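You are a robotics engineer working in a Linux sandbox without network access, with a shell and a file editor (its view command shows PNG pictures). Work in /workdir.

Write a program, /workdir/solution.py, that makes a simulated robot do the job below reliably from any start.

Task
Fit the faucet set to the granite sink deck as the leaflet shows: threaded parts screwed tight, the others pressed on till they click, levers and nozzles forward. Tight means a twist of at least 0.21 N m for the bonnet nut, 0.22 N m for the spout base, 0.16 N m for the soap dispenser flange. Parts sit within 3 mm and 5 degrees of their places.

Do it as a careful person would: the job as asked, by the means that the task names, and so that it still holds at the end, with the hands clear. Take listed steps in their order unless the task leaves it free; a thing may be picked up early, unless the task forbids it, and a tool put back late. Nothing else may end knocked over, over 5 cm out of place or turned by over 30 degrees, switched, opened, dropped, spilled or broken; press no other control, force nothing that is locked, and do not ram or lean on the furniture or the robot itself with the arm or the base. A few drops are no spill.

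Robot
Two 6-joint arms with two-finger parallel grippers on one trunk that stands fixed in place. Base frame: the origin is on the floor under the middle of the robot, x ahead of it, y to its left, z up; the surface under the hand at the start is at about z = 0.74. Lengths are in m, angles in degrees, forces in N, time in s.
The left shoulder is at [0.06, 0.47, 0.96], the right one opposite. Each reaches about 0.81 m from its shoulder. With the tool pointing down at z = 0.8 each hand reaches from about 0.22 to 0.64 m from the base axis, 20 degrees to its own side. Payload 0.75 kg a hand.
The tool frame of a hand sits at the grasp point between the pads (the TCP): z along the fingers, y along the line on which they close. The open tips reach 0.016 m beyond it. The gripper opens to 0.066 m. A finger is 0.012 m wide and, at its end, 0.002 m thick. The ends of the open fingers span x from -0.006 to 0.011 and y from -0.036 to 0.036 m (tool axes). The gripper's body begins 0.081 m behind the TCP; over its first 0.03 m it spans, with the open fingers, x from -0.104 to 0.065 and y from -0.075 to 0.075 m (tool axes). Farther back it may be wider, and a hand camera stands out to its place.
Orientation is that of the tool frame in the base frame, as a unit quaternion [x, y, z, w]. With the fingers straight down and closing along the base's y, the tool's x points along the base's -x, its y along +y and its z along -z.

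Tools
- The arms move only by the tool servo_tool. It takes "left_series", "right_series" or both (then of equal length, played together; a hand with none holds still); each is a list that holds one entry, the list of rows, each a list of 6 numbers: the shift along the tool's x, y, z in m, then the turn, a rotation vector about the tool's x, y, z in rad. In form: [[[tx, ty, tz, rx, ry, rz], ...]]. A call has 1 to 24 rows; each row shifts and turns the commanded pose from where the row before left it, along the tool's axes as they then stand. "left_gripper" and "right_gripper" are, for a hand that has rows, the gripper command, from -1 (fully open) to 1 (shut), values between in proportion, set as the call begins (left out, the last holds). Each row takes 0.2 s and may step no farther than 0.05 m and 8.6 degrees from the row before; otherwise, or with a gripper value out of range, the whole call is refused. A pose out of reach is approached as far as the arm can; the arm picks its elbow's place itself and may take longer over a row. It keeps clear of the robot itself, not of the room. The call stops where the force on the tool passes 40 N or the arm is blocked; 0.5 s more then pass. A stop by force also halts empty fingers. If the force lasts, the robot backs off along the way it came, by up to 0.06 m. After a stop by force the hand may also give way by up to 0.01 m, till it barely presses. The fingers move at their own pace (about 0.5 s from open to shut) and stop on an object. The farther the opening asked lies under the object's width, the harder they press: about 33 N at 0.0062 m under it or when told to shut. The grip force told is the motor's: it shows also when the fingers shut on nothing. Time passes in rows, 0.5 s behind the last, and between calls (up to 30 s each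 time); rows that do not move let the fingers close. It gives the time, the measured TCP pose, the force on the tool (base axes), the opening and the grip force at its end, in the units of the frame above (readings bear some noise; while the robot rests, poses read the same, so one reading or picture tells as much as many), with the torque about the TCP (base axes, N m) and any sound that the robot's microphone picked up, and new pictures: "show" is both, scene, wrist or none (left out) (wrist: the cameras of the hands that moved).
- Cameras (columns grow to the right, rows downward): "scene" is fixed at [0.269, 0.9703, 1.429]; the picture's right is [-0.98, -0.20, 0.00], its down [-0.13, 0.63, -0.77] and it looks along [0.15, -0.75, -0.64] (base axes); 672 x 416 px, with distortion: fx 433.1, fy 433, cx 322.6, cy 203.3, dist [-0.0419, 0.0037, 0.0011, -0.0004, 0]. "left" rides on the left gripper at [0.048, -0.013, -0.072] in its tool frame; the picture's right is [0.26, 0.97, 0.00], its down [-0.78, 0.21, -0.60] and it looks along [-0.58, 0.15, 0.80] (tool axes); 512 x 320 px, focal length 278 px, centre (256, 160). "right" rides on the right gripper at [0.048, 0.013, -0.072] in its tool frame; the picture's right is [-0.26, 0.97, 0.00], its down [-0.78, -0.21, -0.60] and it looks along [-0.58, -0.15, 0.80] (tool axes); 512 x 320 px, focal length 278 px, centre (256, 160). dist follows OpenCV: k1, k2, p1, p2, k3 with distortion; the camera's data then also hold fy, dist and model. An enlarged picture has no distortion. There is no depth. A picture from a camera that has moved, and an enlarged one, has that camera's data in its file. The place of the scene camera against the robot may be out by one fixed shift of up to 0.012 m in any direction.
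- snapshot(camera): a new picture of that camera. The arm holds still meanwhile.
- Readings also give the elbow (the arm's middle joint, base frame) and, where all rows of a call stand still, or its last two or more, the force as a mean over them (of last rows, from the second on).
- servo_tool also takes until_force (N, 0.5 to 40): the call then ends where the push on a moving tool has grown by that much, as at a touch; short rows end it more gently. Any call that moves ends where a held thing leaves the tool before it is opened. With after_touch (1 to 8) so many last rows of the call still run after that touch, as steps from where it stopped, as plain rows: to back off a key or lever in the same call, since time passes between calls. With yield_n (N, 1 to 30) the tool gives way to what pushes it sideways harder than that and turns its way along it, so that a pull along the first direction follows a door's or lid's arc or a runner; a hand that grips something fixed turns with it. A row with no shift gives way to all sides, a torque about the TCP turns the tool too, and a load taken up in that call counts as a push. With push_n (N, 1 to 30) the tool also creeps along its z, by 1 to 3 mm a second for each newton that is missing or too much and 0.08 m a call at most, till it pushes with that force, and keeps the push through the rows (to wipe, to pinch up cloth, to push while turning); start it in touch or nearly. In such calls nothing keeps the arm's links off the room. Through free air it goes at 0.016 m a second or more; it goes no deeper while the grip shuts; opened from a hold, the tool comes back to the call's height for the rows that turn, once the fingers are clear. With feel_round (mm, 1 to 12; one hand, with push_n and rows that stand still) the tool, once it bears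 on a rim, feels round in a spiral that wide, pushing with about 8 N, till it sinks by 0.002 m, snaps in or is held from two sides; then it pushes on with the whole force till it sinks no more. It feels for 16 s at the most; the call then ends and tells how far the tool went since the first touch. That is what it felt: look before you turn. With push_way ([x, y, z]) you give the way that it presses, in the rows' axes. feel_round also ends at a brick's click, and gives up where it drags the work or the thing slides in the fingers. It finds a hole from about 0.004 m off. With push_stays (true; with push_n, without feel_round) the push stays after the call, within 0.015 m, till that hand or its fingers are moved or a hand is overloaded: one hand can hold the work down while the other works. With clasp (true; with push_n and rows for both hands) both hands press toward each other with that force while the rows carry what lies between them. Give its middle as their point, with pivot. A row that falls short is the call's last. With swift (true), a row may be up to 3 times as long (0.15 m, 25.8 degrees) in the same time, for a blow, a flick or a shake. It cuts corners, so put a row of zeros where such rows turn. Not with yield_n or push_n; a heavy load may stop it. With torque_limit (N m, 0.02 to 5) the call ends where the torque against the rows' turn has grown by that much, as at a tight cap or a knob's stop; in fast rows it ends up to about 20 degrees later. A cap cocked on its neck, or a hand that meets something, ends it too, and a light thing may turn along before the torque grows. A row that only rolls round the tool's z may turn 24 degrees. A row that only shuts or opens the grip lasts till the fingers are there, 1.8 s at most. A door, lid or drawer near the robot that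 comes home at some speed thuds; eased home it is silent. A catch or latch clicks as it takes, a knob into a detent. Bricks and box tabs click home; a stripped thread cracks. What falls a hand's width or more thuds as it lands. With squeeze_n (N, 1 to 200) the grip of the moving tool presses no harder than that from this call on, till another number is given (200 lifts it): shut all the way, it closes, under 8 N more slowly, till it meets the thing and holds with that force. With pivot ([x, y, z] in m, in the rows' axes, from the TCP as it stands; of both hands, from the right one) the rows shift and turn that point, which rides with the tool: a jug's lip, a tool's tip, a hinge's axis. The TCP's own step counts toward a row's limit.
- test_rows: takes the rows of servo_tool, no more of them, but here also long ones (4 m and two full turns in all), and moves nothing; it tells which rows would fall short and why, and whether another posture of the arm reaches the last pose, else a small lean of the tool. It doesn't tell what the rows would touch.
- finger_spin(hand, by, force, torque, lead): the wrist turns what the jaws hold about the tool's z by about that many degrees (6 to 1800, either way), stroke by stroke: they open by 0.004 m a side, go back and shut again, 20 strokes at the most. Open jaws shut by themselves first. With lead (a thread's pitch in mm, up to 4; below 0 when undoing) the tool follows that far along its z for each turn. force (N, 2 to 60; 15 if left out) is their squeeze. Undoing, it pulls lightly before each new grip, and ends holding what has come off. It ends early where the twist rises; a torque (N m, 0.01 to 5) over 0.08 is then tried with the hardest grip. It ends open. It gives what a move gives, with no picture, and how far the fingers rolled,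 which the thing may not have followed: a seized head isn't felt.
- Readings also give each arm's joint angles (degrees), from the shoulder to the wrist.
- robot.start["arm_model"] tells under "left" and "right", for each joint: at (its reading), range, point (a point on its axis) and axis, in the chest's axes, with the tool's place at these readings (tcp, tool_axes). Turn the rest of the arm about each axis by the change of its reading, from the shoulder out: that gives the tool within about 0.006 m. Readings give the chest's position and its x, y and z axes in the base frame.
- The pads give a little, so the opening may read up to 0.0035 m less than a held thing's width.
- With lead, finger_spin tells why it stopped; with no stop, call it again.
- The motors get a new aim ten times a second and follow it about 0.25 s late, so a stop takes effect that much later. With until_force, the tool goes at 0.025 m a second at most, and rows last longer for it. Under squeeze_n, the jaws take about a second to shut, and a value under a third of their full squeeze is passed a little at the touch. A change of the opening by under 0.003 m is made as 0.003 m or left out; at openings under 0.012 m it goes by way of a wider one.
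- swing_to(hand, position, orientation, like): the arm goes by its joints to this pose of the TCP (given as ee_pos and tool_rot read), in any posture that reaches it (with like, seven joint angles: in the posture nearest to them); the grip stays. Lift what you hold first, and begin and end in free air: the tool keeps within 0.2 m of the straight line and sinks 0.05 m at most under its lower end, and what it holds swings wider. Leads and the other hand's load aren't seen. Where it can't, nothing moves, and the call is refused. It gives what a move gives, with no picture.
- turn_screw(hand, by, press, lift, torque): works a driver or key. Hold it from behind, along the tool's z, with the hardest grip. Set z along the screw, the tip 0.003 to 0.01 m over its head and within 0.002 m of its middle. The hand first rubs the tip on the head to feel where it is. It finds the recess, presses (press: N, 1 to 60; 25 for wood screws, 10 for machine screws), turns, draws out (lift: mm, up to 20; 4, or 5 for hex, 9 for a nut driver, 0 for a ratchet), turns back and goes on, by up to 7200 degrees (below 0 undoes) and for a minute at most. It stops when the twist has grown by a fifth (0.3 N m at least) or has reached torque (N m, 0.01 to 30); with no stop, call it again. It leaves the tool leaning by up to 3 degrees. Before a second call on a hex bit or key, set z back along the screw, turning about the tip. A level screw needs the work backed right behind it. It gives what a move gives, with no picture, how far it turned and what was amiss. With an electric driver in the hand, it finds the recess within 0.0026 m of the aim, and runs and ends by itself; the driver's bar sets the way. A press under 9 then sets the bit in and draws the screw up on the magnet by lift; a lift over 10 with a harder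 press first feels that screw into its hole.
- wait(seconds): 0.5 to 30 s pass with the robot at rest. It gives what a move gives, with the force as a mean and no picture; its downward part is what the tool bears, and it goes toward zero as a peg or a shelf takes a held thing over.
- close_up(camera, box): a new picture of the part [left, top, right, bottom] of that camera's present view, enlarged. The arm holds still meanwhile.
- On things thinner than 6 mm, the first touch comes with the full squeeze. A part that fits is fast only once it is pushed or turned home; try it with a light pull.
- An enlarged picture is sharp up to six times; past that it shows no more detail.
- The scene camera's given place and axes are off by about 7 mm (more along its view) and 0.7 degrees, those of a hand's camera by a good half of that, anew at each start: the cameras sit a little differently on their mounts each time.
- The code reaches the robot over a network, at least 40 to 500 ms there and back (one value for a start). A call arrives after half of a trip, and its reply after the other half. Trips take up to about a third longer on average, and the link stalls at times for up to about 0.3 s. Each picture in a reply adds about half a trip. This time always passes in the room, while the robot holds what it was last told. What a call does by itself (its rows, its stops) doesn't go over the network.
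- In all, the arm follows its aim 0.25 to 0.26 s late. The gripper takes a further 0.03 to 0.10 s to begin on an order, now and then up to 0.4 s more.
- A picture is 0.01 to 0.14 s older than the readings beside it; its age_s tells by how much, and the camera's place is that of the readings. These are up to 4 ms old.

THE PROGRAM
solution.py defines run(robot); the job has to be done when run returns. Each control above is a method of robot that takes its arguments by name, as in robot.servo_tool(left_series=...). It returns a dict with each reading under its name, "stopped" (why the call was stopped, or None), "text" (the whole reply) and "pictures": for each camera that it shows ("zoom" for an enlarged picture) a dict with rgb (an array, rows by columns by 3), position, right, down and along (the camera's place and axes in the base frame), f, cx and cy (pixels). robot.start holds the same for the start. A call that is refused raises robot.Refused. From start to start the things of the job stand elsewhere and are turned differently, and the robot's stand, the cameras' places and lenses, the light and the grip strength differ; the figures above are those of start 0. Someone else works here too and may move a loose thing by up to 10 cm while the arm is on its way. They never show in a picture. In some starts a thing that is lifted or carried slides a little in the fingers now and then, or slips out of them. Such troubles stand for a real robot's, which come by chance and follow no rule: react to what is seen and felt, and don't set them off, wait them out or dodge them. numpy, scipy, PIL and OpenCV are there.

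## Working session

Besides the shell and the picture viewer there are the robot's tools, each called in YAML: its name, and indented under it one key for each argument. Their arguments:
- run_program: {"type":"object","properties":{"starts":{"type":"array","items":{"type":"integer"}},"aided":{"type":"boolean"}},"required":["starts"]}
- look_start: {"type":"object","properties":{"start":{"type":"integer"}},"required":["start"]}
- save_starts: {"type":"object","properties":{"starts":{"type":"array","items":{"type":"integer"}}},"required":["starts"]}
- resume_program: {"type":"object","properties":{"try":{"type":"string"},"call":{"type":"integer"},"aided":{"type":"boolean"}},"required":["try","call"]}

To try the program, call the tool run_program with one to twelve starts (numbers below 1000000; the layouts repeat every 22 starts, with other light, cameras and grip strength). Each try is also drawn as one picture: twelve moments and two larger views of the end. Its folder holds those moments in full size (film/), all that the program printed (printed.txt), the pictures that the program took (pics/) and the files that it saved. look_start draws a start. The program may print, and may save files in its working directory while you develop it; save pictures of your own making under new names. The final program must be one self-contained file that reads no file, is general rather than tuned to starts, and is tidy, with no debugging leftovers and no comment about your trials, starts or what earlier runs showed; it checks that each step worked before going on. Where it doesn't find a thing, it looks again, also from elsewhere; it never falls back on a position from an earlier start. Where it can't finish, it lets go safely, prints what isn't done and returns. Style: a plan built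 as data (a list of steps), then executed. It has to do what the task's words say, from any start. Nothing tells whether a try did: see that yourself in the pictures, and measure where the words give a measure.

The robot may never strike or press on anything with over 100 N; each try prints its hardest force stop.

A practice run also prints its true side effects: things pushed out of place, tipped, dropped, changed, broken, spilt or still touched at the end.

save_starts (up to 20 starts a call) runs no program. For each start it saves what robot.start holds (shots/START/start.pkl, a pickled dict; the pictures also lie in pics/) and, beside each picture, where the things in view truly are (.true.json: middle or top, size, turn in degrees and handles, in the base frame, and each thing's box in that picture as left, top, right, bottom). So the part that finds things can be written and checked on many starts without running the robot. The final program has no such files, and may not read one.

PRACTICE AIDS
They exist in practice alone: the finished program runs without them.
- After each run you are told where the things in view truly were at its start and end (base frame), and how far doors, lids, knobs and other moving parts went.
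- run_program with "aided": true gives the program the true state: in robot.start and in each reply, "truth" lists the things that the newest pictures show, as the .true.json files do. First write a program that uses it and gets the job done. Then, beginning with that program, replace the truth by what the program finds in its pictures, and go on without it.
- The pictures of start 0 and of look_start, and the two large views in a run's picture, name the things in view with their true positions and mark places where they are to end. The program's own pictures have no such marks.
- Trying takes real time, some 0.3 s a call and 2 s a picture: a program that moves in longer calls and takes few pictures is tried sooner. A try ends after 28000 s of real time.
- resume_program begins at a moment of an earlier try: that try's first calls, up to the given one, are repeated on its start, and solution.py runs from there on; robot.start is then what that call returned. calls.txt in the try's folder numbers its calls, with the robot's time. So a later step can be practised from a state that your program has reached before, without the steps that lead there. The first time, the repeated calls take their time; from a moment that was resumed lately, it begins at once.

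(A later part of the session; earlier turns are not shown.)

View /workdir/tmp/a.png

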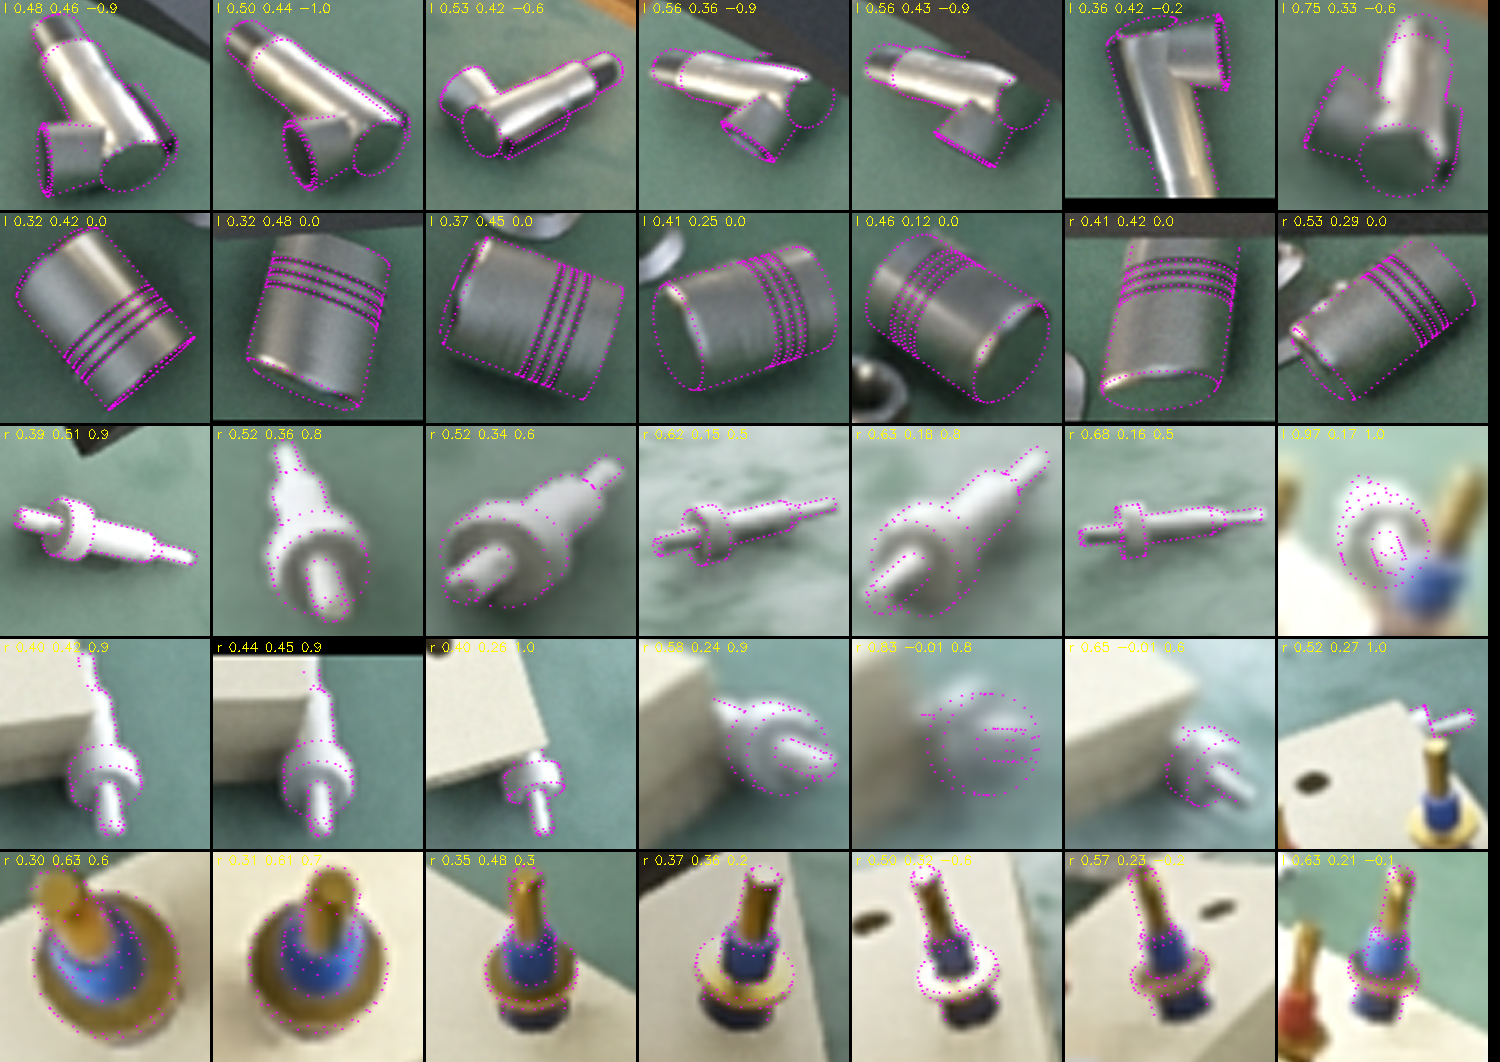

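```bash
cd /workdir && for d in runs/031*; do echo $d $(stat -c '%w' $d/out.txt | cut -c12-19) $(stat -c '%y' $d/log.pkl | cut -c12-19); done; cat runs/0{21,22,27,29,30}*/out.txt | grep "^   fit" | awk '{n=$2; i=3; while($i !~ /^[0-9]/){n=n"_"$i;i++}; k=n" "$i; s[k]=s[k]" "$(i+2)} END{for(k in s) print k":"s[k]}' | sort | cut -c1-150; free -m
```

```text
runs/031_start0 01:00:03 01:03:25
runs/031_start11 01:00:06 01:03:10
runs/031_start13 01:00:38 01:04:10
runs/031_start17 01:00:07 01:03:39
runs/031_start2 01:00:34 01:04:17
runs/031_start5 01:00:35 01:04:15
runs/031_start6 01:00:37 01:04:19
runs/031_start9 01:00:03 01:03:35
?_score 0.00: [0.0
?_score 0.37: [0.4
?_score 0.38: [0.7
?_score 0.40: [0.2 [1.2
?_score 0.46: [1.4 [0.3 [0.7
?_score 0.47: [0.3 [-0.6
?_score 0.48: [1.2
?_score 0.51: [0.4 [0.2
?_score 0.52: [-0.3 [0.3
?_score 0.53: [0.9
?_score 0.57: [1.5
?_score 0.63: [0.3
blue_button_score 0.43: [-0.1
blue_button_score 0.56: [-0.4
blue_button_score 0.58: [-1.2
blue_button_score 0.62: [-3.0
blue_button_score 0.66: [0.1
blue_button_score 0.69: [-3.6
cap 0.4: 0.57
cap 1.2: 0.58 0.41
cap 3.5: 0.70 0.58 0.40
cold_lever_score 0.53: [-0.1
cold_lever_score 0.56: [1.2
cold_lever_score 0.63: [0.0
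cold_lever_score 0.67: [0.7
cover 0.4: 0.59
cover 1.2: 0.67 0.62
cover 3.5: 0.54 0.68 0.63
deck+ 2: 0.45 0.47 0.52 0.38 0.43 0.40 0.45 0.63 0.53 0.46 0.38 0.36 0.43 0.52 0.55 0.47 0.36 0.40 0.48 0.41 0.00 0.36 0.41 0.28
escutcheon_score 0.42: [-0.1
escutcheon_score 0.56: [-0.1
escutcheon_score 0.61: [-0.4 [2.4
escutcheon_score 0.63: [0.4
escutcheon_score 0.65: [1.6
escutcheon_score 0.66: [-2.9
escutcheon_score 0.67: [-0.0
escutcheon_score 0.68: [1.6 [-0.0
escutcheon_score 0.69: [-0.2
escutcheon_score 0.71: [-0.3 [0.5
flange 0.4: 0.51
flange 1.2: 0.67 0.45
flange 3.5: 0.58 0.67 0.45
holder 0.4: 0.55
holder 1.2: 0.49 0.47
holder 3.5: 0.51 0.51 0.49
hot_lever_score 0.16: [-0.4
hot_lever_score 0.39: [-0.1
hot_lever_score 0.48: [1.6
hot_lever_score 0.51: [-0.6
nut_score 0.00: [0.0
nut_score 0.51: [0.3
nut_score 0.76: [0.1 [-0.4 [0.4
nut_score 0.78: [0.6
nut_score 0.79: [0.4
nut_score 0.83: [0.3
pump 0.4: 0.45
pump 1.2: 0.53 0.71 0.40
pump 3.5: 0.66 0.54 0.72 0.77 0.40
pump_head 0.4: 0.36
pump_head 1.2: 0.44 0.71 0.43
pump_head 3.5: 0.54 0.68 0.59 0.72 0.42
red_button 0.4: 0.37
red_button 1.2: 0.64 0.76 0.57
red_button 3.5: 0.49 0.54 0.68 0.59 0.46
red_button_score 0.32: [3.2
red_button_score 0.58: [-5.4
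red_button_score 0.60: [-0.2
red_button_score 0.64: [-0.0
red_button_score 0.68: [-2.7
spout 0.4: 0.34 0.58
spout 1.2: 0.30 0.55 0.61 0.68
spout 3.5: 0.55 0.31 0.46 0.08 0.47 0.53 0.69
spout_base_score 0.51: [0.1
spout_base_score 0.55: [-0.1 [0.7
spout_base_score 0.56: [-0.4
spout_base_score 0.59: [0.1
spout_base_score 0.60: [-0.6
sprayer 0.4: 0.46 0.48 0.38 0.44
sprayer 1.2: 0.51 0.47 0.44 0.53 0.63 0.60
sprayer 3.5: 0.29 0.48 0.45 0.37 0.51 0.46 0.46 0.51 0.31 0.69 0.55 0.42 0.28 0.48 0.52
               total        used        free      shared  buff/cache   available
Mem:            3984         314        3280          13         613        3670
Swap:              0           0           0
```

```bash
cd /workdir && ls && wc -l src/*.py dev/*.py
```

```text
dev
pics
runs
shots
solution.py
src
start0
tmp
    95 src/00_head.py
   223 src/10_arm.py
   200 src/15_shapes.py
   187 src/20_view.py
     1 src/25_tmp.py
   135 src/30_fit.py
   101 src/40_scene.py
   101 src/45_find.py
   138 src/50_grasp.py
   120 src/60_route.py
   183 src/70_work.py
   168 src/72_survey.py
    43 src/75_plan.py
   171 src/80_fitter.py
    74 dev/ba.py
    48 dev/base.py
    16 dev/draw.py
     4 dev/ed.py
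   118 dev/harness.py
    23 dev/joints.py
    31 dev/k2.py
    20 dev/kin.py
    26 dev/lib.py
    25 dev/rz.py
    38 dev/tune.py
    19 dev/world1.py
  2308 total
```

```bash
cd /workdir && cat src/00_head.py src/10_arm.py
```

```text
"""Fits the faucet set to the granite sink deck.

The robot first calibrates both arms and hand cameras from overlapping pictures of the table, and finds
the deck and the parts by matching shape models to those pictures. It then works through PLAN. Each part
is looked at again, grasped with a tool tilt that can reach its station, measured in the fingers, pressed
or screwed home, and checked. Lengths are in m and angles in rad, unless a name says otherwise.
"""
import copy
import itertools
import math
import operator
from dataclasses import dataclass, field

import cv2
import numpy as np
from scipy import ndimage
from scipy.spatial import ConvexHull, cKDTree
from scipy.spatial.transform import Rotation

MM = 0.001
DEG = math.pi / 180
UP = np.array([0.0, 0.0, 1.0])


class Failed(Exception):
    """A step did not work."""


class Lost(Failed):
    """A thing is not where it was last seen."""


# ---------------------------------------------------------------- poses (4 x 4 matrices)

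def turn(axis, angle):
    """Pose that turns about x (0), y (1) or z (2); the angle may be an array."""
    angle = np.asarray(angle, float)
    pose = np.broadcast_to(np.eye(4), angle.shape + (4, 4)).copy()
    i, j = (axis + 1) % 3, (axis + 2) % 3
    pose[..., i, i] = pose[..., j, j] = np.cos(angle)
    pose[..., j, i] = np.sin(angle)
    pose[..., i, j] = -np.sin(angle)
    return pose


def shift(x=0.0, y=0.0, z=0.0):
    offset = np.stack(np.broadcast_arrays(x, y, z), -1)
    pose = np.broadcast_to(np.eye(4), offset.shape[:-1] + (4, 4)).copy()
    pose[..., :3, 3] = offset
    return pose


def from_step(step):
    """Pose from six numbers: a shift and a rotation vector."""
    step = np.asarray(step)
    pose = shift(step[..., 0], step[..., 1], step[..., 2])
    pose[..., :3, :3] = Rotation.from_rotvec(step[..., 3:]).as_matrix()
    return pose


def to_step(pose):
    return np.r_[pose[:3, 3], Rotation.from_matrix(pose[:3, :3]).as_rotvec()]


def inverse(pose):
    return np.linalg.inv(pose)


def apply(pose, points):
    return points @ np.swapaxes(pose[..., :3, :3], -1, -2) + pose[..., None, :3, 3]


def unit(vectors):
    return vectors / np.maximum(np.linalg.norm(vectors, axis=-1, keepdims=True), 1e-12)


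def thinned(points, spacing):
    return points[np.unique(np.floor(points / spacing), axis=0, return_index=True)[1]]


def wrap(angle, period=2 * math.pi):
    return (angle + period / 2) % period - period / 2


def heading(pose):
    return math.atan2(pose[1, 0], pose[0, 0])


def angle_between(a, b):
    return math.acos(np.clip(unit(a) @ unit(b), -1, 1))


def hand_down(yaw, tilt):
    """Tool orientation: fingers down, then leaning by tilt so that they point along the bearing yaw."""
    return turn(2, yaw) @ turn(1, math.pi - np.asarray(tilt))
# ---------------------------------------------------------------- arms

GRIP_OPEN = 0.066
STILL = [0.0] * 6
# How far a joint stays behind its command: by friction, by friction for each N m of load, and by sagging under it.
FRICTION = np.array([0.13, 0.43, 0.33, 0.1, 0.17, 0.17]) * DEG
FRICTION_BY_LOAD = np.array([0, 0.085, 0, 0, 0, 0]) * DEG
SAG = np.array([0, 0.18, 0.09, 0.5, 0.5, 0]) * DEG
REVERSAL = np.array([0.3, 0.08, 0.3, 0.3, 0.3, 0.3]) * DEG
STIFFNESS = np.array([155, 250, 330, 50, 100, 20])


class Arm:
    """One arm. Joint vectors are true angles: the readings plus the calibrated offsets and sag."""

    def __init__(self, robot, name):
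        self.robot, self.name = robot, name
        self.side = 1 if name == "left" else -1
        model = robot.start["arm_model"][name]
        self.used = [i for i, (low, high) in enumerate(model["range"]) if high > low]
        self.signs = np.array([-self.side, 1, 1, -self.side, 1, -self.side])
        self.limits = np.radians(model["range"])[self.used] + np.array([5, -5]) * DEG
        shoulder, elbow, wrist = np.array(model["point"])[self.used][[1, 2, 4]]
        self.shoulder = shoulder + robot.start["chest position"]
        self.upper = np.linalg.norm(elbow - shoulder)
        self.fore = np.linalg.norm(wrist - elbow)
        self.hand = np.linalg.norm(model["tcp"] - wrist)
        self.crank = angle_between(elbow - shoulder, UP) - model["at"][self.used[1]] * DEG
        self.errors = np.zeros(len(ERROR_SPREAD))
        self.note(robot.start)
        self.goal, self.way, self.trim, self.push = self.q, np.zeros(6), np.zeros(3), 0.0
        self.aim, self.aim_known, self.cut_short = self.aim_for(self.goal), False, False
        self.grip, self.clicks = -1.0, 0
        self.sample = View(self, robot.start["pictures"][name])

    # -- kinematics

    def chain(self, q):
        """Frames of the six joints and of the tool; q may be an array of joint vectors."""
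        q = np.moveaxis(np.asarray(q), -1, 0)
        base = shift(*self.shoulder) @ turn(2, q[0])
        upper = base @ turn(1, q[1])
        elbow = upper @ shift(self.upper * math.sin(self.crank), 0, self.upper * math.cos(self.crank)) @ turn(1, q[2])
        fore = elbow @ shift(z=self.fore) @ turn(2, q[3])
        wrist = fore @ turn(1, q[4])
        roll = wrist @ turn(2, q[5])
        return base, upper, elbow, fore, wrist, roll, roll @ shift(z=self.hand)

    def solve(self, tool, near=None):
        """Joint angles for tool poses (NaN where out of reach), with the wrist posture closest to near."""
        wrist = tool[..., :3, 3] - self.hand * tool[..., :3, 2] - self.shoulder
        cosine = ((wrist ** 2).sum(-1) - self.upper ** 2 - self.fore ** 2) / (2 * self.upper * self.fore)
        bend = np.arccos(np.where(np.abs(cosine) <= 1, cosine, np.nan))
        bearing = np.arctan2(wrist[..., 1], wrist[..., 0])
        lean = (np.arctan2(np.hypot(wrist[..., 0], wrist[..., 1]), wrist[..., 2])
                - np.arctan2(self.fore * np.sin(bend), self.upper + self.fore * np.cos(bend)))
        rest = turn(1, -lean - bend) @ turn(2, -bearing) @ tool
        q = np.stack([bearing, lean - self.crank, bend + self.crank, np.arctan2(rest[..., 1, 2], rest[..., 0, 2]),
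                      np.arccos(np.clip(rest[..., 2, 2], -1, 1)), np.arctan2(rest[..., 2, 1], -rest[..., 2, 0])], -1)
        flipped = wrap(q * [1, 1, 1, 1, -1, 1] + [0, 0, 0, math.pi, 0, math.pi])
        if near is None:
            flip = np.abs(q[..., 3]) > 115 * DEG
        else:
            flip = np.abs(wrap(flipped - near)[..., 3]) < np.abs(wrap(q - near)[..., 3])
        return np.where(flip[..., None], flipped, q)

    def comfortable(self, q):
        """Within the joint limits, and away from the stretched elbow and the straight wrist."""
        inside = ((q > self.limits[:, 0]) & (q < self.limits[:, 1])).all(-1)
        return inside & (q[..., 2] > self.crank + 18 * DEG) & (q[..., 2] < 155 * DEG) & (np.abs(q[..., 4]) > 14 * DEG)

    def axes(self, q):
        frames = self.chain(q)
        return (np.array([frame[:3, 3] for frame in frames[:6]]),
                np.array([frame[:3, k] for frame, k in zip(frames, (2, 1, 1, 2, 1, 2))]), frames[-1])

    def levers(self, q):
        """How far the tool sinks for a unit turn of each joint."""
        pivots, axes, tool = self.axes(q)
        return -np.cross(axes, tool[:3, 3] - pivots)[:, 2]

    def loads(self, q):
        """Rough torque of the arm's own weight on each joint (N m)."""
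        pivots, axes, tool = self.axes(q)
        weights = [(1, (pivots[1] + pivots[2]) / 2, 8.0), (2, (pivots[2] + pivots[4]) / 2, 8.0),
                   (5, pivots[4] + 0.09 * tool[:3, 2] - 0.01 * tool[:3, 0], 9.0)]
        return np.array([sum(axes[j] @ np.cross(middle - pivots[j], -weight * UP)
                             for link, middle, weight in weights if link >= j) for j in range(6)])

    def reading_error(self, read):
        loads = self.loads(read)
        return self.errors[:6] + self.errors[6:12] * loads + self.errors[12:18] * np.tanh(loads / 0.05)

    @property
    def q(self):
        return self.read + self.reading_error(self.read)

    @property
    def pose(self):
        return self.chain(self.q)[-1]

    @property
    def target(self):
        """The pose at which the tool is meant to be."""
        return self.chain(self.goal)[-1]

    @property
    def give(self):
        """How far the tool yields upward for each newton."""
        return (self.levers(self.goal) ** 2 / STIFFNESS).sum()

    # -- motion

    def note(self, reply):
        """Takes over the readings of a reply."""
        self.reply = reply
        tool = shift(*reply[self.name + "_ee_pos"])
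        tool[:3, :3] = Rotation.from_quat(reply[self.name + "_tool_rot"]).as_matrix()
        coarse = np.radians(reply[self.name + "_joint angles"])[self.used] * self.signs
        pivots, axes, rough = self.axes(coarse)
        moves = np.cross(axes, rough[:3, 3] - pivots).T
        self.read = coarse + moves.T @ np.linalg.solve(moves @ moves.T + 0.01 * np.eye(3), tool[:3, 3] - rough[:3, 3])
        self.force = np.array(reply.get(self.name + "_mean force", reply[self.name + "_wrist_force"]))
        self.torque = np.array(reply[self.name + "_torque"])
        self.gap = reply[self.name + "_finger_gap"]
        return reply

    def aim_for(self, q):
        """The pose to command so that the soft joints, moving their present way, get to q."""
        loads = self.loads(q)
        lead = (FRICTION + FRICTION_BY_LOAD * np.abs(loads)) * self.way - SAG * loads
        lead += self.levers(q) * self.push / STIFFNESS
        return shift(*self.trim) @ self.chain(q - self.reading_error(q - self.errors[:6]) + lead)[-1]

    def call(self, rows, **options):
        """One servo call. If it is cut short, the robot's command goes on from the measured pose."""
        reply = self.note(self.robot.servo_tool(**{self.name + "_series": [rows], self.name + "_gripper": self.grip}, **options))
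        sounds = reply.get("heard") or ""
        self.clicks += sounds.count("snap") + sounds.count("click") - sounds.count("pop")
        self.cut_short = bool(reply["stopped"]) or "out of reach" in reply["text"]
        if self.cut_short:
            self.goal, self.aim, self.aim_known, self.push = self.q, self.chain(self.read)[-1], False, 0.0
        return reply

    def play(self, path, rest=2, show="none", **options):
        """Moves through joint vectors that lie close together, one row for each."""
        rows = []
        for q in path:
            self.way = np.clip(self.way + (q - self.goal) / REVERSAL, -1, 1)
            if self.push:
                self.way[1:3] = 1
            self.goal, aim = q, self.aim_for(q)
            step = to_step(inverse(self.aim) @ aim)
            count = int(max(np.linalg.norm(step[:3]) / 0.048, np.linalg.norm(step[3:]) / (8.4 * DEG))) + 1
            poses = [from_step(step * k / count) for k in range(count + 1)]
            rows += [to_step(inverse(a) @ b).tolist() for a, b in zip(poses, poses[1:])]
            self.aim = aim
        rows += [STILL] * rest
        for first in range(-(-len(rows) % 24), len(rows), 24):
            self.call(rows[max(first, 0):first + 24], show=show if first + 24 == len(rows) else "none", **options)
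            if self.cut_short:
                break
        return self.reply

    def legs(self, vias, pace=1.0):
        """Joint vectors from the present goal through the vias, about a row apart."""
        path = [self.goal]
        for q in vias:
            tools = self.chain(np.linspace(path[-1], q, 9))[-1]
            steps = np.array([to_step(step) for step in inverse(tools[:-1]) @ tools[1:]])
            rows = max(np.linalg.norm(steps[:, :3], axis=1).max() / 0.04, np.linalg.norm(steps[:, 3:], axis=1).max() / (7.5 * DEG))
            path += list(np.linspace(path[-1], q, int(8 * rows / pace) + 2)[1:])
        return path[1:]

    def through(self, tools):
        """Joint vectors for a series of tool poses."""
        path = [self.goal]
        for tool in tools:
            path.append(self.solve(tool, path[-1]))
        if np.isnan(path).any():
            raise Failed("out of reach")
        return path[1:]

    def glide(self, tool, step=0.012, **options):
        """Moves the tool in a straight line."""
        start = self.target
        change = to_step(inverse(start) @ tool)
        count = int(max(np.linalg.norm(change[:3]), np.linalg.norm(change[3:]) * 0.15) / step) + 1
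        return self.play(self.through([start @ from_step(change * (k + 1) / count) for k in range(count)]), **options)

    def learn_trim(self, gain=(0.7, 0.7, 0.7)):
        """Corrects the following commands by what the arm now falls short of its goal."""
        self.trim = self.trim + np.multiply(gain, (self.target - self.pose)[:3, 3])

    def approach(self, tool, way, **options):
        """Comes up to a pose along a way, with stops at which the aim is corrected."""
        for distance in (0.016, 0.006):
            self.glide(shift(*-distance * way) @ tool, step=0.008)
            self.learn_trim()
        return self.glide(tool, step=0.004, **options)

    def swing(self, q):
        """Goes to q by the joints, which also makes the commanded pose known again."""
        self.trim, self.push = np.zeros(3), 0.0
        aim = self.aim_for(q)
        like = np.zeros(7)
        like[self.used] = np.degrees(q * self.signs)
        self.note(self.robot.swing_to(hand=self.name, position=aim[:3, 3].tolist(), like=like.tolist(),
                                      orientation=Rotation.from_matrix(aim[:3, :3]).as_quat().tolist()))
        self.goal, self.aim, self.aim_known = q, aim, True

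    def set_gap(self, gap):
        self.grip = float(np.clip(1 - 2 * gap / GRIP_OPEN, -1, 1))

    def fingers(self, gap, **options):
        self.set_gap(gap)
        return self.call([STILL] * 2, **options)

    def view(self):
        """The picture that came with the last move, or a new one."""
        if self.name not in self.reply["pictures"]:
            self.call([STILL], show="wrist")
        return View(self, self.reply["pictures"][self.name])
```

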